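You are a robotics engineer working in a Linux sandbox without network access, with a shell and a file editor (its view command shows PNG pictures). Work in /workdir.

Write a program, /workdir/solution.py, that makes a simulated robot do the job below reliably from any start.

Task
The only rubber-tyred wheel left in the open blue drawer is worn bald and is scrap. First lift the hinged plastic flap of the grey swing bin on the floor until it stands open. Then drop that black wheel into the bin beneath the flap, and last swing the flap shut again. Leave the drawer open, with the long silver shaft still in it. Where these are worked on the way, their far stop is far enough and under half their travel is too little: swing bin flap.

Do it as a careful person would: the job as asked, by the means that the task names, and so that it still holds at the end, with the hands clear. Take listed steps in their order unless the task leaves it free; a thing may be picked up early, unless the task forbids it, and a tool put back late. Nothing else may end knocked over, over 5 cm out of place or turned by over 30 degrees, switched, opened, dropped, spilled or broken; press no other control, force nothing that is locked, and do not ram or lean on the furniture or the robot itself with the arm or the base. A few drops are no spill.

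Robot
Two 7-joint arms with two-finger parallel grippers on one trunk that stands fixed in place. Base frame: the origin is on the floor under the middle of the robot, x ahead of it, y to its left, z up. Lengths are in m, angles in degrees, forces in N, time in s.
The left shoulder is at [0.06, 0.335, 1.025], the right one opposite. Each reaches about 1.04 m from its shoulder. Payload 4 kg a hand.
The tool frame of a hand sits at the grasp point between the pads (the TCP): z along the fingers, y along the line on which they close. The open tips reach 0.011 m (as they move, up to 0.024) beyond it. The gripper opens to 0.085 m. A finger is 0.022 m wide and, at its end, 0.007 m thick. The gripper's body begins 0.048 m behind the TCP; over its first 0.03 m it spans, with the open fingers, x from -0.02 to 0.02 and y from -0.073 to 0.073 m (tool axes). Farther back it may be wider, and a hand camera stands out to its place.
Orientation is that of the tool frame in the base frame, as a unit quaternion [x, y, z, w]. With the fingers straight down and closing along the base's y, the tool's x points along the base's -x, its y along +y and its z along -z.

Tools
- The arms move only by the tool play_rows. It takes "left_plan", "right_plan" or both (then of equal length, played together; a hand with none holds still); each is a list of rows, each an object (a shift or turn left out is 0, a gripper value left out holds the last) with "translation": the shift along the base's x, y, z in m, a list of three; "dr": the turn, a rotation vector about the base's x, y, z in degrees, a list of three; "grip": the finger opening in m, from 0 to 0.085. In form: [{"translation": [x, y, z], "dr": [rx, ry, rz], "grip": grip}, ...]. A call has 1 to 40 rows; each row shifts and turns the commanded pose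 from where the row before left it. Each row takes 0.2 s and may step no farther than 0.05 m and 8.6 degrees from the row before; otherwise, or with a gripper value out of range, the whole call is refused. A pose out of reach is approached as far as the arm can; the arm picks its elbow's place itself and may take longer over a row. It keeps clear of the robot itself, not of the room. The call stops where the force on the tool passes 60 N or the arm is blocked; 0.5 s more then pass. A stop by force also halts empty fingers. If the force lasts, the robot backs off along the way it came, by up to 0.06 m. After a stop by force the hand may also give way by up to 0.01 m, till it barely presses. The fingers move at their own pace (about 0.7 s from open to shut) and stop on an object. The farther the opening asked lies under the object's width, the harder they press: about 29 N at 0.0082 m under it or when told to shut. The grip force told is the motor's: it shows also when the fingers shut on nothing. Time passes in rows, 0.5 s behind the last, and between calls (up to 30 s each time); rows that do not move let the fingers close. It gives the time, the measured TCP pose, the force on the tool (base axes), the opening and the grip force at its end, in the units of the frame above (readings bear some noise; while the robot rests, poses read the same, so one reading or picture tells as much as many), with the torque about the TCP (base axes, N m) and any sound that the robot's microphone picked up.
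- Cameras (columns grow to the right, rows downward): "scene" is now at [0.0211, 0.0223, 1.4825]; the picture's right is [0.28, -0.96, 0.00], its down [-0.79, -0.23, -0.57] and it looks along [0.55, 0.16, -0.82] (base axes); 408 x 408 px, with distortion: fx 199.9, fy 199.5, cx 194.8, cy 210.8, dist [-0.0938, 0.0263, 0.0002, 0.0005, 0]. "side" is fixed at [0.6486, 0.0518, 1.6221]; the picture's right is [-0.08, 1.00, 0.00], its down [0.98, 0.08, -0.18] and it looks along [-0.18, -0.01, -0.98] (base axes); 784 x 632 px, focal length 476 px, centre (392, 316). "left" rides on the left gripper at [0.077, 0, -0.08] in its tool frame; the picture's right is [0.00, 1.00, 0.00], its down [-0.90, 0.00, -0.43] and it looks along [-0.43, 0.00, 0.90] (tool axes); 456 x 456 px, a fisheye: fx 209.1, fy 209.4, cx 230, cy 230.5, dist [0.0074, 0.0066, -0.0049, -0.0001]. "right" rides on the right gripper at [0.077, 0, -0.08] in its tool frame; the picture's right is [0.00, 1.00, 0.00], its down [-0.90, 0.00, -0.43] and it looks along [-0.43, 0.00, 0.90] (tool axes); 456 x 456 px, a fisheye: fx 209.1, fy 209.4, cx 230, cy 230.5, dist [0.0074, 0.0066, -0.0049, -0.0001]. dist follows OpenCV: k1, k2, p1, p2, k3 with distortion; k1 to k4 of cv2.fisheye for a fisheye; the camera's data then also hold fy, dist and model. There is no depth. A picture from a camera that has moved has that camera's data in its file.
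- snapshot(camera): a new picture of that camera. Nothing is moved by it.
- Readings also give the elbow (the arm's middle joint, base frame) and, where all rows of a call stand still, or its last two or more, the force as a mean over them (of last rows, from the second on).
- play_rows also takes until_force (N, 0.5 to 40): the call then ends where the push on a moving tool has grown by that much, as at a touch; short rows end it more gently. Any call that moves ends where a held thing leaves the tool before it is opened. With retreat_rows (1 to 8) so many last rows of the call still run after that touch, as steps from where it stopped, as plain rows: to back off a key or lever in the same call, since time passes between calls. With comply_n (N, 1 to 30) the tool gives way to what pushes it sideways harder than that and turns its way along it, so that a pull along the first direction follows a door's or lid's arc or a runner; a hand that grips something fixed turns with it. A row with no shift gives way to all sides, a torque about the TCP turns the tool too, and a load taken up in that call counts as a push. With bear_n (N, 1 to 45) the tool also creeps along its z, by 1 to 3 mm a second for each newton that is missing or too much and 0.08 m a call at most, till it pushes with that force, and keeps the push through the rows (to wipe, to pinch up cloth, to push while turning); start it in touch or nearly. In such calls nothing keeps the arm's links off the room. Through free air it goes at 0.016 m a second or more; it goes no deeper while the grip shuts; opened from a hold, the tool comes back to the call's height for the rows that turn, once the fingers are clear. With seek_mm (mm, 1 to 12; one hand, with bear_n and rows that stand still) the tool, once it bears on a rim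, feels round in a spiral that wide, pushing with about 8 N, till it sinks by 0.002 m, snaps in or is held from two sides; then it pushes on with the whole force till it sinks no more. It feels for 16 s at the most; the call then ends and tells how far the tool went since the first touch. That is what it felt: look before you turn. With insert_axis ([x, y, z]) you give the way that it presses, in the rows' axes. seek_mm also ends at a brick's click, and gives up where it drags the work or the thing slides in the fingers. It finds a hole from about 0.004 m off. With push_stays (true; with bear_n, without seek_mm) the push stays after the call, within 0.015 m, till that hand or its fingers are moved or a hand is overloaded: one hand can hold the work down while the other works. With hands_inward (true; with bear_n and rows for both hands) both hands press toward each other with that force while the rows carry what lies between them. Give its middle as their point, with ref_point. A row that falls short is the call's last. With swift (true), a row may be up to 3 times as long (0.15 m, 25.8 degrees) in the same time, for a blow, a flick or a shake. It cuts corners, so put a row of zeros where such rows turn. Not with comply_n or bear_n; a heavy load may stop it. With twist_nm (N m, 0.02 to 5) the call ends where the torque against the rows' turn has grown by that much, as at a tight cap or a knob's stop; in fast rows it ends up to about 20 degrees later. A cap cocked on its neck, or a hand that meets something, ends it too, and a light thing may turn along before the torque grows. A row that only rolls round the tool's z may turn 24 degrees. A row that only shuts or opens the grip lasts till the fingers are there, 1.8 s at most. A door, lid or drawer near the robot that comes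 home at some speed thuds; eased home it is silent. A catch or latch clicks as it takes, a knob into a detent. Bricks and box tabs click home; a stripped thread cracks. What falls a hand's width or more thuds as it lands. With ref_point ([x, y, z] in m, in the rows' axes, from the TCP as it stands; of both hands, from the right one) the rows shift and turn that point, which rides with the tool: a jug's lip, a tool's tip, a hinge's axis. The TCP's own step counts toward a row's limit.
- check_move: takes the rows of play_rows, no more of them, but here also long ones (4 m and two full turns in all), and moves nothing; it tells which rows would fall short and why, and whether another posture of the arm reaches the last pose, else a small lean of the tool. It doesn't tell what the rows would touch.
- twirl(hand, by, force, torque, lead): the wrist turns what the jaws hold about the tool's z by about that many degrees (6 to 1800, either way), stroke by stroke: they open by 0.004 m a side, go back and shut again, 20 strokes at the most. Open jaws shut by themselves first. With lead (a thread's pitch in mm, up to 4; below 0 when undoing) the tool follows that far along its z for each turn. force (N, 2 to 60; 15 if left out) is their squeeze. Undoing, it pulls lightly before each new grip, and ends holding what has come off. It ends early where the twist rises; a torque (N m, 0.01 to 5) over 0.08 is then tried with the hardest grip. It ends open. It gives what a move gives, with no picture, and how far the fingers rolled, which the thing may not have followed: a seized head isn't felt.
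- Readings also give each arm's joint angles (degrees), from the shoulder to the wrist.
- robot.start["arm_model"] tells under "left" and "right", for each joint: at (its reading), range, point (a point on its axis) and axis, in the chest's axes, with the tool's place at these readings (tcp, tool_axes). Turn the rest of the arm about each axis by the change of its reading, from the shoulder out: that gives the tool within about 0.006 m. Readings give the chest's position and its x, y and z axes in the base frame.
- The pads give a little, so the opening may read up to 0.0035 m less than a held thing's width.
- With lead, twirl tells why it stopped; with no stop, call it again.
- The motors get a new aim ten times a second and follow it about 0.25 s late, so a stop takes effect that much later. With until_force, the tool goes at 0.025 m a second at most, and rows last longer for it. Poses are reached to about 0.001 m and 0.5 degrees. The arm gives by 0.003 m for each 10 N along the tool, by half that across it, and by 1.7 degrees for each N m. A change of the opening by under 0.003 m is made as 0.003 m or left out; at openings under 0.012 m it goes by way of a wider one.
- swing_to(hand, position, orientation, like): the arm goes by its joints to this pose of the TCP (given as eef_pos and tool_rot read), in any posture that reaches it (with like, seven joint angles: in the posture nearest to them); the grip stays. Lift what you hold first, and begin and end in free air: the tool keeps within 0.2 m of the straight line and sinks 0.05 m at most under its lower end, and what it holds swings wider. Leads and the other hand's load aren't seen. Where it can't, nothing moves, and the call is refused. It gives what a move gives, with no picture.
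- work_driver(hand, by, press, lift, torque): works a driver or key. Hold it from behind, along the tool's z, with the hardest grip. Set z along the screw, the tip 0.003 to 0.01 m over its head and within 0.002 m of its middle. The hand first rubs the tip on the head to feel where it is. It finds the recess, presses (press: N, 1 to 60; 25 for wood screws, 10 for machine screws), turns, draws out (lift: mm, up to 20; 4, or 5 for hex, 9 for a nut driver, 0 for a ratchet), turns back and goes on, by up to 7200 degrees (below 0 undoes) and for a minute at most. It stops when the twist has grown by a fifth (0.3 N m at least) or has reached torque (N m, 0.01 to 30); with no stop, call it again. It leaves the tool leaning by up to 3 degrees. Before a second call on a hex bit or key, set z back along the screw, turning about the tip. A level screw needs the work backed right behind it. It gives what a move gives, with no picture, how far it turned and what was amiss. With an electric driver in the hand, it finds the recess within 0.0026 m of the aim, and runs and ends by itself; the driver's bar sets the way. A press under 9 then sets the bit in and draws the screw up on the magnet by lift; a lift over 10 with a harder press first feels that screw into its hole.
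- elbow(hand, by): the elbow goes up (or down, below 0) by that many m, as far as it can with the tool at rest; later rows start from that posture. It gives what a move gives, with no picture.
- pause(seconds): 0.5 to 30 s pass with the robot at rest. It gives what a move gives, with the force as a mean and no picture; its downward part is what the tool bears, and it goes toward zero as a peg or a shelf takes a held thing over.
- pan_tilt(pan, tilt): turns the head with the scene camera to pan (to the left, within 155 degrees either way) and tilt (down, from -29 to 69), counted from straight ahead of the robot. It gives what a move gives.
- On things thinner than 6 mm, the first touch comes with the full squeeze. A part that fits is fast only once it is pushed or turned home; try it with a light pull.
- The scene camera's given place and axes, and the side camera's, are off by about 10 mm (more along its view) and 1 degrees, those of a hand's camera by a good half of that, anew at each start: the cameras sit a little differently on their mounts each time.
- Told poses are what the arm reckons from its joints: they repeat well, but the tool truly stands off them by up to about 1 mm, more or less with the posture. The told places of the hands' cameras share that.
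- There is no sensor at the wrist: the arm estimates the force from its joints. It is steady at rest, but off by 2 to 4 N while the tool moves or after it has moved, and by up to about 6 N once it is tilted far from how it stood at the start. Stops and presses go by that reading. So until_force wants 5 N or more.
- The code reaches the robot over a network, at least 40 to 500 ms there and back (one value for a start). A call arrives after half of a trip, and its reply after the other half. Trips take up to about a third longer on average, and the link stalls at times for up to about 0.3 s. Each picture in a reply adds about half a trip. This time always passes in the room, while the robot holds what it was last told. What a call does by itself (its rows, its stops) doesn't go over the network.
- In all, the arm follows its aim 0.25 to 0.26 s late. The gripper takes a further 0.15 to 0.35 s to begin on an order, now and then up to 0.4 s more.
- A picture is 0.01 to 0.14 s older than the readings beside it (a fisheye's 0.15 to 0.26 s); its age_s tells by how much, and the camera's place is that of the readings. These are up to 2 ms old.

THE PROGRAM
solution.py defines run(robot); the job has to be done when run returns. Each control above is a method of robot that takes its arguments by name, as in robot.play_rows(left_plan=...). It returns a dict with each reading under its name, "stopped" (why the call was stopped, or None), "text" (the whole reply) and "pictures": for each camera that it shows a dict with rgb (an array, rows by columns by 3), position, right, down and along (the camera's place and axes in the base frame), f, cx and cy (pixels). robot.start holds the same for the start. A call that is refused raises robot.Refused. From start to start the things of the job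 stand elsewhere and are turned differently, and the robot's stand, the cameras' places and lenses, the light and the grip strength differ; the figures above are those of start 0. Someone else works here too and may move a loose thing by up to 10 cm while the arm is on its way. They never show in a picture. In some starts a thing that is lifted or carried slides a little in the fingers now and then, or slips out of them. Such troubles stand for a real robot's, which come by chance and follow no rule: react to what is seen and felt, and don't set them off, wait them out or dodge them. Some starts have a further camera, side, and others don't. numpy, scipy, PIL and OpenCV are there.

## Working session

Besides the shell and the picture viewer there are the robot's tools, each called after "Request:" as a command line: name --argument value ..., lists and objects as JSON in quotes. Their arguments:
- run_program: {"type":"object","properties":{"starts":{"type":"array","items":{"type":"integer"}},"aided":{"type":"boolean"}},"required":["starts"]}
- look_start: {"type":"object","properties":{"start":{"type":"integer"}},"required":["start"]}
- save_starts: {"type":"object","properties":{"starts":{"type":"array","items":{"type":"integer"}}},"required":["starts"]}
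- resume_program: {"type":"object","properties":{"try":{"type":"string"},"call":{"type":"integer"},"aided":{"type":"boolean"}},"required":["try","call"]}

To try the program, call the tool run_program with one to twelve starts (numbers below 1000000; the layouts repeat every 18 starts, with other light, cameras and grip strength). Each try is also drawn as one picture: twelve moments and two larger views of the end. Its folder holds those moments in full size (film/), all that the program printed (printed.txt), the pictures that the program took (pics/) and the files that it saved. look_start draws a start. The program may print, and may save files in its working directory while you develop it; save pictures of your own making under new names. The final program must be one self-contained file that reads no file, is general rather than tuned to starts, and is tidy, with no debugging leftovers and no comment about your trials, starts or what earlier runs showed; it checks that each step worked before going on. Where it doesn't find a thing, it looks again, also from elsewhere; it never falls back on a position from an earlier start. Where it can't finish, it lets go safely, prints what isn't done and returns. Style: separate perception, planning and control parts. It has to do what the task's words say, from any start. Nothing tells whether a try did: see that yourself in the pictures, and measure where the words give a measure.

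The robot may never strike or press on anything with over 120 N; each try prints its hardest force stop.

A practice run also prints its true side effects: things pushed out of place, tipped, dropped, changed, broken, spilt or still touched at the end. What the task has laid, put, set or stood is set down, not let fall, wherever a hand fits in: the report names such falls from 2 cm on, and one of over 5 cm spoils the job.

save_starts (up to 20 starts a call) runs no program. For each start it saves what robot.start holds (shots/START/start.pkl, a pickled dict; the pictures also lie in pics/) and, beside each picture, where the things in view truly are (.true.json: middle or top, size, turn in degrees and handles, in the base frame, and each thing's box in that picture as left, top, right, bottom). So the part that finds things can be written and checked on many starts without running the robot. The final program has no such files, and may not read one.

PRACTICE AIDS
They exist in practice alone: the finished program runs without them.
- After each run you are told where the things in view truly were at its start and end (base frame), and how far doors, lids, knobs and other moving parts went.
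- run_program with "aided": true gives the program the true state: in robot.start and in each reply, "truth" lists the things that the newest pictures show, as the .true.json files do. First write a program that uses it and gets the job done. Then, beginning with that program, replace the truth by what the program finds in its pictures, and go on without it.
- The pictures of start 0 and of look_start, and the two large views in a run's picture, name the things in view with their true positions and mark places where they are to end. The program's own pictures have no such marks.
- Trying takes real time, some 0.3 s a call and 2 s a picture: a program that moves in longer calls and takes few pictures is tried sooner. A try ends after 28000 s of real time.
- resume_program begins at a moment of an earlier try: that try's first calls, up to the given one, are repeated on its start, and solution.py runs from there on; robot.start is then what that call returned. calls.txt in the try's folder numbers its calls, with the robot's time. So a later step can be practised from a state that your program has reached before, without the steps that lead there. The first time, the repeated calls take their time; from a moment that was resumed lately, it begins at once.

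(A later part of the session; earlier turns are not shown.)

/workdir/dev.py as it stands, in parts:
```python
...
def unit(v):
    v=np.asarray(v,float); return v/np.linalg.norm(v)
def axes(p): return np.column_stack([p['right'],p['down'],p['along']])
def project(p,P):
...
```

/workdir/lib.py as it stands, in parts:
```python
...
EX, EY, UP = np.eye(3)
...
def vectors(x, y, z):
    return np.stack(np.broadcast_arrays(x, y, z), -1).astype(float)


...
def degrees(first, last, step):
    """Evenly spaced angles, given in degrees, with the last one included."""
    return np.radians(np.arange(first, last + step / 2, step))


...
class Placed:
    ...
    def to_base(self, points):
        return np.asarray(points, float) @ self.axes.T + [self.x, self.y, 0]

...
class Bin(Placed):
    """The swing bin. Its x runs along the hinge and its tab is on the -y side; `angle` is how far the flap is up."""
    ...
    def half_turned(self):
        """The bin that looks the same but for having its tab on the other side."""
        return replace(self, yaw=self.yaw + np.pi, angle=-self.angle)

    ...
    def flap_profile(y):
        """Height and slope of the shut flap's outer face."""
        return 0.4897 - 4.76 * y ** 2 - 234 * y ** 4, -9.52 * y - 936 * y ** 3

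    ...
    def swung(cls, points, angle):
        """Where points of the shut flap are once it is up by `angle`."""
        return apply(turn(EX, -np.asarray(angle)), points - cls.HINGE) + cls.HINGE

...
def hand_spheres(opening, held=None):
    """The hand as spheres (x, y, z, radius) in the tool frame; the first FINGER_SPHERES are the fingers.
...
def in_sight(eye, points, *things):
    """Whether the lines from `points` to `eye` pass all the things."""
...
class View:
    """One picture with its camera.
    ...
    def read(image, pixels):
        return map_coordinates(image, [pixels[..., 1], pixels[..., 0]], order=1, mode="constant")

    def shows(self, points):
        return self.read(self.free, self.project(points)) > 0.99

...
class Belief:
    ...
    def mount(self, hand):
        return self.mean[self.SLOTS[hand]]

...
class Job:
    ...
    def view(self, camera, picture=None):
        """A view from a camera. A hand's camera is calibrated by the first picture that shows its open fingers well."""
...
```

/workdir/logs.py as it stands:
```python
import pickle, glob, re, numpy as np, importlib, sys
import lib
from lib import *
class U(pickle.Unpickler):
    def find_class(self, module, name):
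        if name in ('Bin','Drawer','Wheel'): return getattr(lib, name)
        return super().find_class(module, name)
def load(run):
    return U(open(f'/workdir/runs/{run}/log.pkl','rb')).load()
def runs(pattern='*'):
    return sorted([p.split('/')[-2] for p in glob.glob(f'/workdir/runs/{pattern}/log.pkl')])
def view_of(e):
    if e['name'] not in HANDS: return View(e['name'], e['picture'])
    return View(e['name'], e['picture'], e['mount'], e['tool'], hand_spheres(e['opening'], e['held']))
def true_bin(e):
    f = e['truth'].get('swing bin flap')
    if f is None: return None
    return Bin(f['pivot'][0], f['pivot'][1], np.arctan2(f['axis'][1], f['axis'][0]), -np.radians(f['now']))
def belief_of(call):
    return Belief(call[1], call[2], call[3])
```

View /workdir/my/tabs.png

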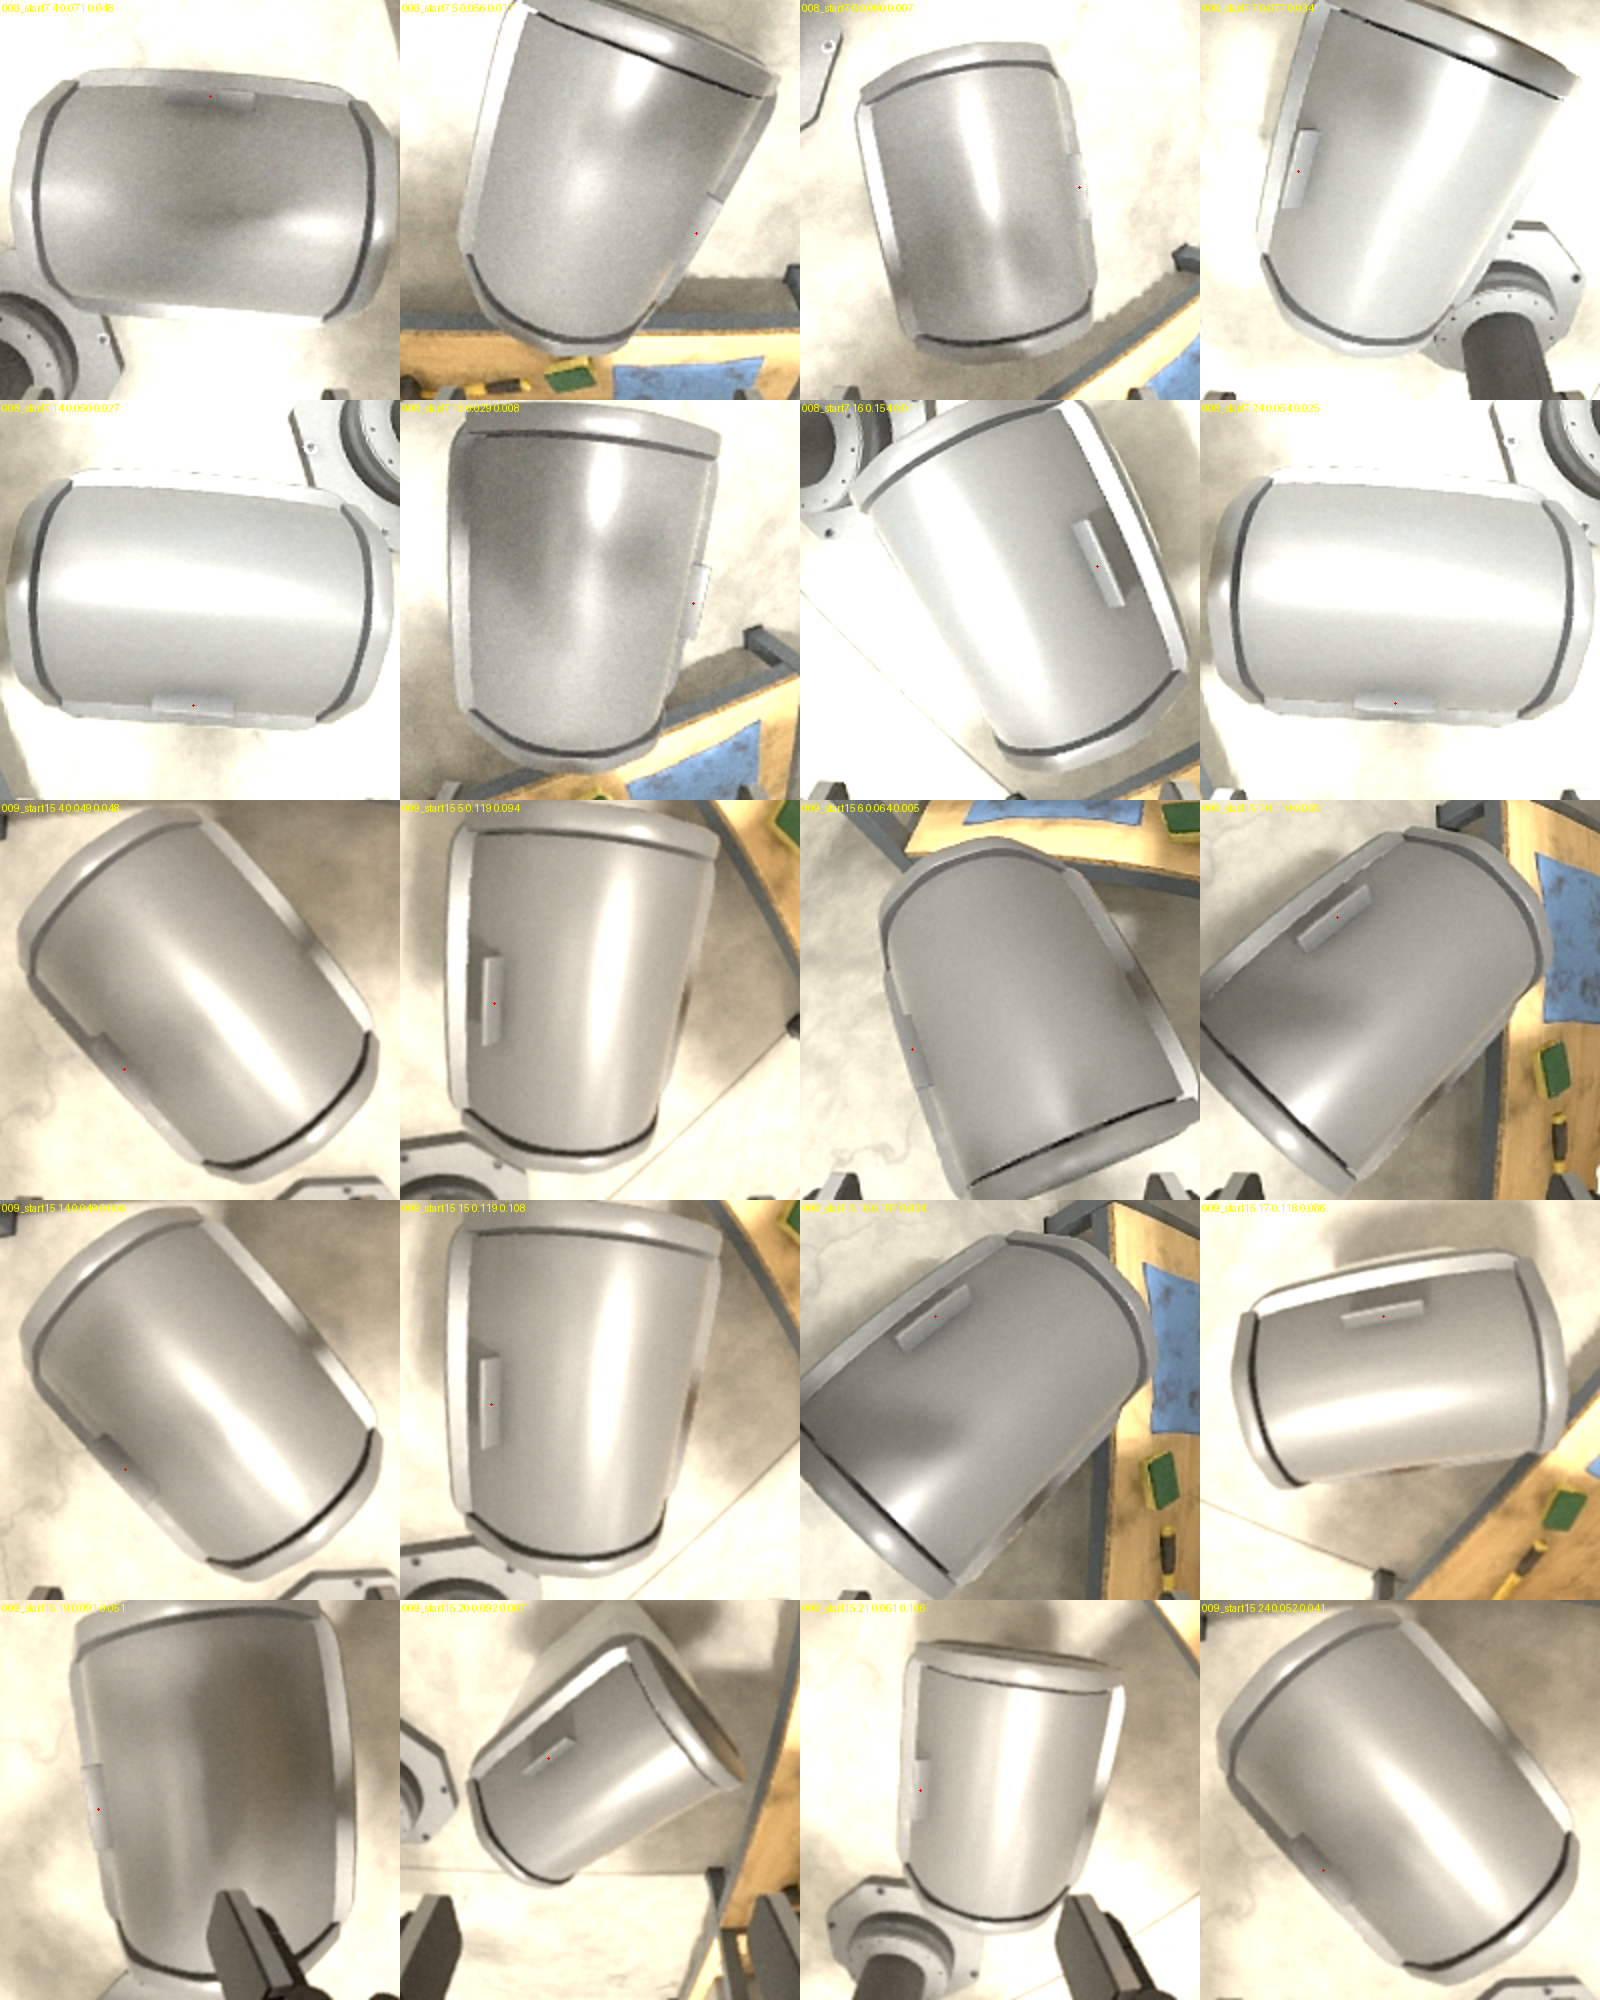

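```bash
cd /workdir; cat > tabs3.py <<'EOF'
from logs import *
from dev import *
from scipy.ndimage import gaussian_laplace, gaussian_filter1d
data=pickle.load(open('tabdata.pkl','rb'))
def sigA(view,b,drawer):
    x,y=np.meshgrid(np.arange(-0.1,0.1001,0.001),np.arange(-0.103,-0.068,0.001),indexing='ij')
    h,s=Bin.flap_profile(y)
    P=b.to_base(Bin.swung(vectors(x,y,h),b.angle))
    n=b.axes@unit([0,-0.8,0.6]); root=b.to_base(Bin.TAB.root)
    sight=(view.position-root)@b.axes; facing=np.degrees(np.arctan2(-sight[1],sight[2]))
    ok=view.shows(P[::10,::5]).all() and in_sight(view.position,P[::10,::5],drawer).all()
    L=abs(gaussian_laplace(view.light,1.2)); a=view.read(L,view.project(P))
    on=np.sqrt(np.mean(a[abs(x)<0.042]**2)); be=np.sqrt(np.mean(a[abs(x)>0.055]**2))
    return facing,ok,on,be
def sigB(view,b,drawer):
    x,o=np.meshgrid(np.arange(-0.09,0.0901,0.001),np.arange(0.002,0.0181,0.001),indexing='ij')
    P=b.to_base(Bin.swung(Bin.TAB.root+x[...,None]*EX+o[...,None]*Bin.TAB.out,b.angle))
    a=view.read(view.light,view.project(P))
    g=gaussian_filter1d(a,1.0,0,order=1)-gaussian_filter1d(a,5,0,order=1)
    g=np.sqrt((gaussian_filter1d(g,2.5,1)**2).mean(1)); x=x[:,0]
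    e=[g[abs(x-s*0.037)<0.006].max() for s in (-1,1)]
    rest=g[abs(abs(x)-0.037)>0.012]
    return np.sqrt(e[0]*e[1])/np.sqrt(np.mean(rest**2))
rows=[]
for r,k,e,fit in data:
    v=View(e['name'],e['picture'],fit.mount(e['name']),e['tool'],hand_spheres(e['opening'],e['held']))
    b=fit['bin']
    for is_tab,x in ((1,b),(0,b.half_turned())):
        f,ok,on,be=sigA(v,x,fit['drawer']); rows.append((is_tab,f,ok,on,be,on/be,sigB(v,x,fit['drawer']),r,k))
for t in (1,0):
    print('tab' if t else 'no tab')
    for row in sorted([x for x in rows if x[0]==t],key=lambda x:x[1]): print('%d facing %5.1f ok %d on %.4f be %.4f ratio %5.2f  B %5.2f %s %d'%row)
EOF
python tabs3.py
```

```text
tab
1 facing -33.6 ok 1 on 0.0266 be 0.0391 ratio  0.68  B  7.04 009_start13 5
1 facing -32.0 ok 1 on 0.0140 be 0.0242 ratio  0.58  B  6.13 008_start7 15
1 facing -25.4 ok 1 on 0.0556 be 0.0674 ratio  0.82  B  5.74 009_start16 4
1 facing -25.3 ok 1 on 0.0112 be 0.0156 ratio  0.72  B  4.19 008_start7 6
1 facing -24.8 ok 1 on 0.0319 be 0.0301 ratio  1.06  B 10.22 009_start13 6
1 facing -24.7 ok 1 on 0.0451 be 0.0410 ratio  1.10  B  6.76 009_start13 15
1 facing -24.6 ok 1 on 0.0156 be 0.0175 ratio  0.89  B  9.95 009_start15 19
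1 facing -24.6 ok 1 on 0.0783 be 0.0637 ratio  1.23  B  9.46 009_start16 24
1 facing -23.2 ok 1 on 0.0147 be 0.0204 ratio  0.72  B  8.33 009_start15 6
1 facing -22.9 ok 1 on 0.0171 be 0.0118 ratio  1.44  B  3.55 008_start8 6
1 facing -22.9 ok 1 on 0.0122 be 0.0176 ratio  0.69  B  3.49 008_start7 5
1 facing -22.1 ok 1 on 0.0183 be 0.0170 ratio  1.08  B 10.22 009_start14 5
1 facing -21.3 ok 1 on 0.0187 be 0.0257 ratio  0.73  B  8.83 009_start15 25
1 facing -17.9 ok 1 on 0.0193 be 0.0129 ratio  1.50  B  9.31 009_start15 14
1 facing -17.6 ok 1 on 0.0245 be 0.0133 ratio  1.84  B  9.83 009_start15 34
1 facing -16.2 ok 1 on 0.0158 be 0.0118 ratio  1.33  B  6.16 009_start13 25
1 facing -16.2 ok 1 on 0.0258 be 0.0135 ratio  1.91  B 10.76 008_start12 6
1 facing -15.5 ok 1 on 0.0095 be 0.0155 ratio  0.61  B  8.18 008_start8 4
1 facing -15.5 ok 1 on 0.0105 be 0.0133 ratio  0.79  B 11.35 007_start1 4
1 facing -15.5 ok 1 on 0.0150 be 0.0165 ratio  0.91  B  9.29 009_start15 24
1 facing -15.3 ok 1 on 0.0138 be 0.0166 ratio  0.83  B  5.79 009_start15 4
1 facing -15.2 ok 1 on 0.0079 be 0.0074 ratio  1.07  B  4.53 008_start7 24
1 facing -15.0 ok 1 on 0.0112 be 0.0180 ratio  0.62  B  5.04 008_start10 12
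1 facing -14.7 ok 1 on 0.0165 be 0.0144 ratio  1.15  B  5.05 009_start17 16
1 facing -14.6 ok 1 on 0.0193 be 0.0194 ratio  1.00  B 11.41 008_start9 14
1 facing -14.5 ok 1 on 0.0155 be 0.0142 ratio  1.10  B  9.26 006_start0 12
1 facing -14.5 ok 1 on 0.0154 be 0.0198 ratio  0.78  B 10.96 007_start5 4
1 facing -14.4 ok 1 on 0.0205 be 0.0189 ratio  1.09  B  9.96 008_start11 4
1 facing -14.2 ok 1 on 0.0088 be 0.0117 ratio  0.75  B  6.56 009_start14 4
1 facing -14.2 ok 1 on 0.0094 be 0.0105 ratio  0.90  B  8.78 008_start7 14
1 facing -14.0 ok 1 on 0.0122 be 0.0183 ratio  0.66  B  5.58 007_start2 8
1 facing -13.6 ok 1 on 0.0077 be 0.0142 ratio  0.54  B  3.44 007_start2 18
1 facing -13.1 ok 1 on 0.0154 be 0.0167 ratio  0.92  B  4.64 007_start3 4
1 facing -13.1 ok 1 on 0.0238 be 0.0121 ratio  1.97  B  9.23 008_start12 22
1 facing -12.9 ok 1 on 0.0094 be 0.0150 ratio  0.62  B  4.00 007_start2 4
1 facing -12.2 ok 1 on 0.0134 be 0.0150 ratio  0.89  B  6.76 007_start5 12
1 facing -12.1 ok 1 on 0.0154 be 0.0071 ratio  2.16  B 10.89 007_start4 4
1 facing -12.0 ok 1 on 0.0117 be 0.0126 ratio  0.92  B 12.15 009_start13 14
1 facing -12.0 ok 1 on 0.0086 be 0.0090 ratio  0.96  B  5.06 009_start14 14
1 facing -11.6 ok 1 on 0.0089 be 0.0047 ratio  1.89  B  3.85 009_start15 35
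1 facing -11.6 ok 1 on 0.0133 be 0.0167 ratio  0.80  B  8.89 008_start10 4
1 facing -11.2 ok 1 on 0.0205 be 0.0137 ratio  1.50  B  6.68 007_start6 12
1 facing -10.9 ok 1 on 0.0172 be 0.0105 ratio  1.63  B 16.91 008_start11 14
1 facing -10.9 ok 1 on 0.0109 be 0.0123 ratio  0.88  B  6.98 009_start13 4
1 facing -10.7 ok 1 on 0.0155 be 0.0066 ratio  2.35  B 24.30 007_start3 12
1 facing -10.1 ok 1 on 0.0178 be 0.0051 ratio  3.51  B 16.83 007_start4 14
1 facing -10.0 ok 1 on 0.0273 be 0.0141 ratio  1.93  B 11.47 008_start12 4
1 facing  -9.9 ok 1 on 0.0107 be 0.0138 ratio  0.78  B  5.81 008_start8 14
1 facing  -9.7 ok 1 on 0.0214 be 0.0162 ratio  1.32  B  5.29 007_start2 6
1 facing  -9.7 ok 1 on 0.0131 be 0.0111 ratio  1.18  B  3.71 008_start7 4
1 facing  -9.4 ok 1 on 0.0094 be 0.0092 ratio  1.03  B 11.31 009_start13 17
1 facing  -9.3 ok 1 on 0.0193 be 0.0159 ratio  1.21  B  6.08 009_start17 6
1 facing  -9.1 ok 1 on 0.0221 be 0.0151 ratio  1.46  B  7.48 009_start17 4
1 facing  -9.1 ok 1 on 0.0229 be 0.0127 ratio  1.80  B 11.83 007_start6 4
1 facing  -8.6 ok 1 on 0.0116 be 0.0134 ratio  0.87  B  4.92 008_start8 24
1 facing  -8.4 ok 1 on 0.0192 be 0.0166 ratio  1.16  B 16.41 008_start11 6
1 facing  -8.4 ok 1 on 0.0254 be 0.0149 ratio  1.71  B  3.84 008_start9 4
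1 facing  -7.9 ok 1 on 0.0174 be 0.0142 ratio  1.23  B  9.90 009_start15 21
1 facing  -7.9 ok 1 on 0.0179 be 0.0151 ratio  1.19  B  5.86 006_start0 4
1 facing  -6.0 ok 1 on 0.0113 be 0.0081 ratio  1.40  B  8.71 007_start2 5
1 facing  -5.1 ok 1 on 0.0182 be 0.0086 ratio  2.11  B 17.22 009_start15 26
1 facing  -5.0 ok 1 on 0.0180 be 0.0108 ratio  1.67  B  8.74 009_start15 37
1 facing  -4.1 ok 1 on 0.0240 be 0.0077 ratio  3.11  B 18.39 008_start7 7
1 facing   1.3 ok 1 on 0.0299 be 0.0049 ratio  6.16  B 18.49 009_start15 16
1 facing   4.5 ok 1 on 0.0375 be 0.0089 ratio  4.21  B 10.48 008_start8 5
1 facing   4.6 ok 1 on 0.0296 be 0.0039 ratio  7.67  B 17.23 009_start15 7
1 facing   5.3 ok 1 on 0.0318 be 0.0033 ratio  9.60  B 17.77 009_start15 15
1 facing   8.4 ok 1 on 0.0314 be 0.0032 ratio  9.74  B 16.89 009_start15 5
1 facing   8.8 ok 1 on 0.0227 be 0.0091 ratio  2.50  B  3.51 008_start8 7
1 facing  11.9 ok 1 on 0.0291 be 0.0030 ratio  9.74  B 15.93 009_start15 36
1 facing  13.1 ok 1 on 0.0319 be 0.0032 ratio  9.93  B 25.23 009_start14 6
1 facing  13.7 ok 1 on 0.0270 be 0.0043 ratio  6.31  B 14.14 009_start13 7
1 facing  13.7 ok 1 on 0.0244 be 0.0025 ratio  9.61  B 11.21 009_start15 27
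1 facing  14.9 ok 1 on 0.0299 be 0.0028 ratio 10.62  B 14.36 009_start15 17
1 facing  15.4 ok 1 on 0.0352 be 0.0030 ratio 11.82  B 19.78 008_start7 16
1 facing  24.4 ok 1 on 0.0264 be 0.0033 ratio  8.07  B  7.08 009_start15 20
no tab
0 facing -41.5 ok 1 on 0.0166 be 0.0187 ratio  0.89  B  1.03 009_start15 20
0 facing -38.3 ok 1 on 0.0076 be 0.0068 ratio  1.13  B  1.21 008_start7 16
0 facing -37.2 ok 1 on 0.0418 be 0.0265 ratio  1.57  B  0.55 009_start15 27
0 facing -37.1 ok 1 on 0.0243 be 0.0287 ratio  0.85  B  0.67 009_start13 7
0 facing -36.8 ok 1 on 0.0224 be 0.0192 ratio  1.17  B  0.87 009_start14 6
0 facing -35.9 ok 1 on 0.0266 be 0.0142 ratio  1.88  B  1.15 009_start15 36
0 facing -34.8 ok 1 on 0.0343 be 0.0175 ratio  1.96  B  1.82 009_start15 17
0 facing -33.9 ok 1 on 0.0143 be 0.0201 ratio  0.71  B  1.88 008_start8 7
0 facing -33.6 ok 1 on 0.0305 be 0.0102 ratio  2.98  B  1.69 009_start15 5
0 facing -31.3 ok 1 on 0.0273 be 0.0119 ratio  2.30  B  1.64 009_start15 15
0 facing -30.9 ok 1 on 0.0256 be 0.0139 ratio  1.84  B  1.65 009_start15 7
0 facing -30.8 ok 1 on 0.0136 be 0.0123 ratio  1.11  B  0.97 008_start8 5
0 facing -28.4 ok 1 on 0.0266 be 0.0137 ratio  1.95  B  1.51 009_start15 16
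0 facing -24.1 ok 1 on 0.0125 be 0.0145 ratio  0.86  B  0.87 008_start7 7
0 facing -23.0 ok 1 on 0.0241 be 0.0151 ratio  1.59  B  0.91 009_start15 26
0 facing -22.3 ok 1 on 0.0075 be 0.0064 ratio  1.18  B  1.38 007_start2 5
0 facing -19.0 ok 1 on 0.0164 be 0.0164 ratio  1.00  B  0.62 007_start2 6
0 facing -18.8 ok 1 on 0.0146 be 0.0186 ratio  0.79  B  0.96 009_start15 37
0 facing -17.6 ok 1 on 0.0043 be 0.0071 ratio  0.60  B  1.26 006_start0 4
0 facing -17.2 ok 1 on 0.0085 be 0.0093 ratio  0.91  B  1.36 008_start9 4
0 facing -17.1 ok 1 on 0.0121 be 0.0147 ratio  0.83  B  1.24 008_start11 6
0 facing -17.1 ok 1 on 0.0083 be 0.0043 ratio  1.93  B  0.77 009_start15 35
0 facing -16.8 ok 1 on 0.0127 be 0.0155 ratio  0.81  B  1.07 008_start8 24
0 facing -16.5 ok 1 on 0.0113 be 0.0119 ratio  0.95  B  1.43 007_start6 4
0 facing -16.5 ok 1 on 0.0055 be 0.0101 ratio  0.54  B  1.19 009_start17 4
0 facing -16.3 ok 1 on 0.0087 be 0.0107 ratio  0.81  B  1.28 009_start17 6
0 facing -16.1 ok 1 on 0.0250 be 0.0233 ratio  1.07  B  1.07 009_start13 17
0 facing -16.0 ok 1 on 0.0191 be 0.0145 ratio  1.31  B  1.06 008_start7 4
0 facing -15.7 ok 1 on 0.0089 be 0.0103 ratio  0.86  B  1.56 008_start12 4
0 facing -15.6 ok 1 on 0.0151 be 0.0163 ratio  0.93  B  1.44 008_start8 14
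0 facing -15.5 ok 1 on 0.0224 be 0.0186 ratio  1.20  B  1.28 007_start4 14
0 facing -14.9 ok 1 on 0.0146 be 0.0121 ratio  1.21  B  1.01 007_start3 12
0 facing -14.8 ok 1 on 0.0310 be 0.0236 ratio  1.32  B  1.54 009_start13 4
0 facing -14.7 ok 1 on 0.0174 be 0.0178 ratio  0.98  B  2.56 008_start11 14
0 facing -14.5 ok 1 on 0.0088 be 0.0079 ratio  1.11  B  1.97 007_start6 12
0 facing -14.3 ok 0 on 0.0117 be 0.0237 ratio  0.49  B  1.36 009_start15 21
0 facing -14.1 ok 1 on 0.0119 be 0.0090 ratio  1.32  B  1.56 008_start10 4
0 facing -13.7 ok 1 on 0.0270 be 0.0205 ratio  1.32  B  1.99 009_start14 14
0 facing -13.6 ok 1 on 0.0282 be 0.0216 ratio  1.31  B  2.15 009_start13 14
0 facing -13.6 ok 1 on 0.0284 be 0.0245 ratio  1.16  B  1.73 007_start4 4
0 facing -13.4 ok 1 on 0.0063 be 0.0066 ratio  0.96  B  1.65 007_start5 12
0 facing -12.8 ok 1 on 0.0211 be 0.0190 ratio  1.11  B  1.50 007_start2 4
0 facing -12.6 ok 1 on 0.0113 be 0.0113 ratio  1.00  B  2.42 008_start12 22
0 facing -12.6 ok 1 on 0.0129 be 0.0117 ratio  1.10  B  1.28 007_start3 4
0 facing -12.1 ok 1 on 0.0179 be 0.0163 ratio  1.10  B  1.75 007_start2 18
0 facing -11.7 ok 1 on 0.0199 be 0.0185 ratio  1.08  B  1.67 007_start2 8
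0 facing -11.5 ok 1 on 0.0229 be 0.0169 ratio  1.35  B  1.45 008_start7 14
0 facing -11.4 ok 1 on 0.0262 be 0.0198 ratio  1.32  B  2.24 009_start14 4
0 facing -11.3 ok 1 on 0.0208 be 0.0182 ratio  1.14  B  1.39 008_start11 4
0 facing -11.2 ok 1 on 0.0054 be 0.0073 ratio  0.75  B  1.20 007_start5 4
0 facing -11.2 ok 1 on 0.0045 be 0.0061 ratio  0.74  B  1.66 008_start9 14
0 facing -11.1 ok 1 on 0.0045 be 0.0084 ratio  0.54  B  1.93 006_start0 12
0 facing -11.0 ok 1 on 0.0086 be 0.0079 ratio  1.09  B  1.37 009_start17 16
0 facing -10.6 ok 1 on 0.0029 be 0.0037 ratio  0.77  B  1.57 008_start10 12
0 facing -10.4 ok 1 on 0.0169 be 0.0127 ratio  1.33  B  1.30 008_start7 24
0 facing -10.3 ok 1 on 0.0124 be 0.0173 ratio  0.72  B  1.20 009_start15 4
0 facing -10.2 ok 1 on 0.0049 be 0.0127 ratio  0.38  B  0.96 008_start8 4
0 facing -10.2 ok 1 on 0.0076 be 0.0090 ratio  0.84  B  1.81 007_start1 4
0 facing -10.1 ok 1 on 0.0122 be 0.0161 ratio  0.76  B  1.82 009_start15 24
0 facing  -9.4 ok 1 on 0.0088 be 0.0111 ratio  0.79  B  0.91 008_start12 6
0 facing  -9.3 ok 1 on 0.0128 be 0.0107 ratio  1.21  B  1.81 009_start13 25
0 facing  -7.8 ok 1 on 0.0102 be 0.0136 ratio  0.74  B  1.62 009_start15 34
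0 facing  -7.5 ok 1 on 0.0103 be 0.0145 ratio  0.71  B  1.27 009_start15 14
0 facing  -5.3 ok 1 on 0.0075 be 0.0105 ratio  0.72  B  1.33 008_start7 5
0 facing  -5.1 ok 1 on 0.0042 be 0.0048 ratio  0.88  B  1.17 009_start15 6
0 facing  -3.2 ok 1 on 0.0076 be 0.0081 ratio  0.94  B  1.62 009_start15 19
0 facing  -3.0 ok 1 on 0.0049 be 0.0053 ratio  0.92  B  1.49 009_start13 15
0 facing  -2.3 ok 1 on 0.0041 be 0.0053 ratio  0.77  B  1.52 009_start15 25
0 facing  -1.4 ok 1 on 0.0117 be 0.0101 ratio  1.16  B  1.41 009_start14 5
0 facing  -0.8 ok 1 on 0.0065 be 0.0066 ratio  0.99  B  1.39 009_start16 24
0 facing  -0.4 ok 1 on 0.0145 be 0.0134 ratio  1.08  B  1.33 008_start8 6
0 facing  -0.0 ok 1 on 0.0059 be 0.0061 ratio  0.97  B  1.43 009_start16 4
0 facing   3.9 ok 1 on 0.0065 be 0.0058 ratio  1.11  B  2.21 009_start13 6
0 facing   4.4 ok 1 on 0.0062 be 0.0057 ratio  1.08  B  1.46 008_start7 6
0 facing   6.4 ok 1 on 0.0051 be 0.0053 ratio  0.97  B  1.80 008_start7 15
0 facing   8.5 ok 1 on 0.0049 be 0.0047 ratio  1.04  B  1.30 009_start13 5
```

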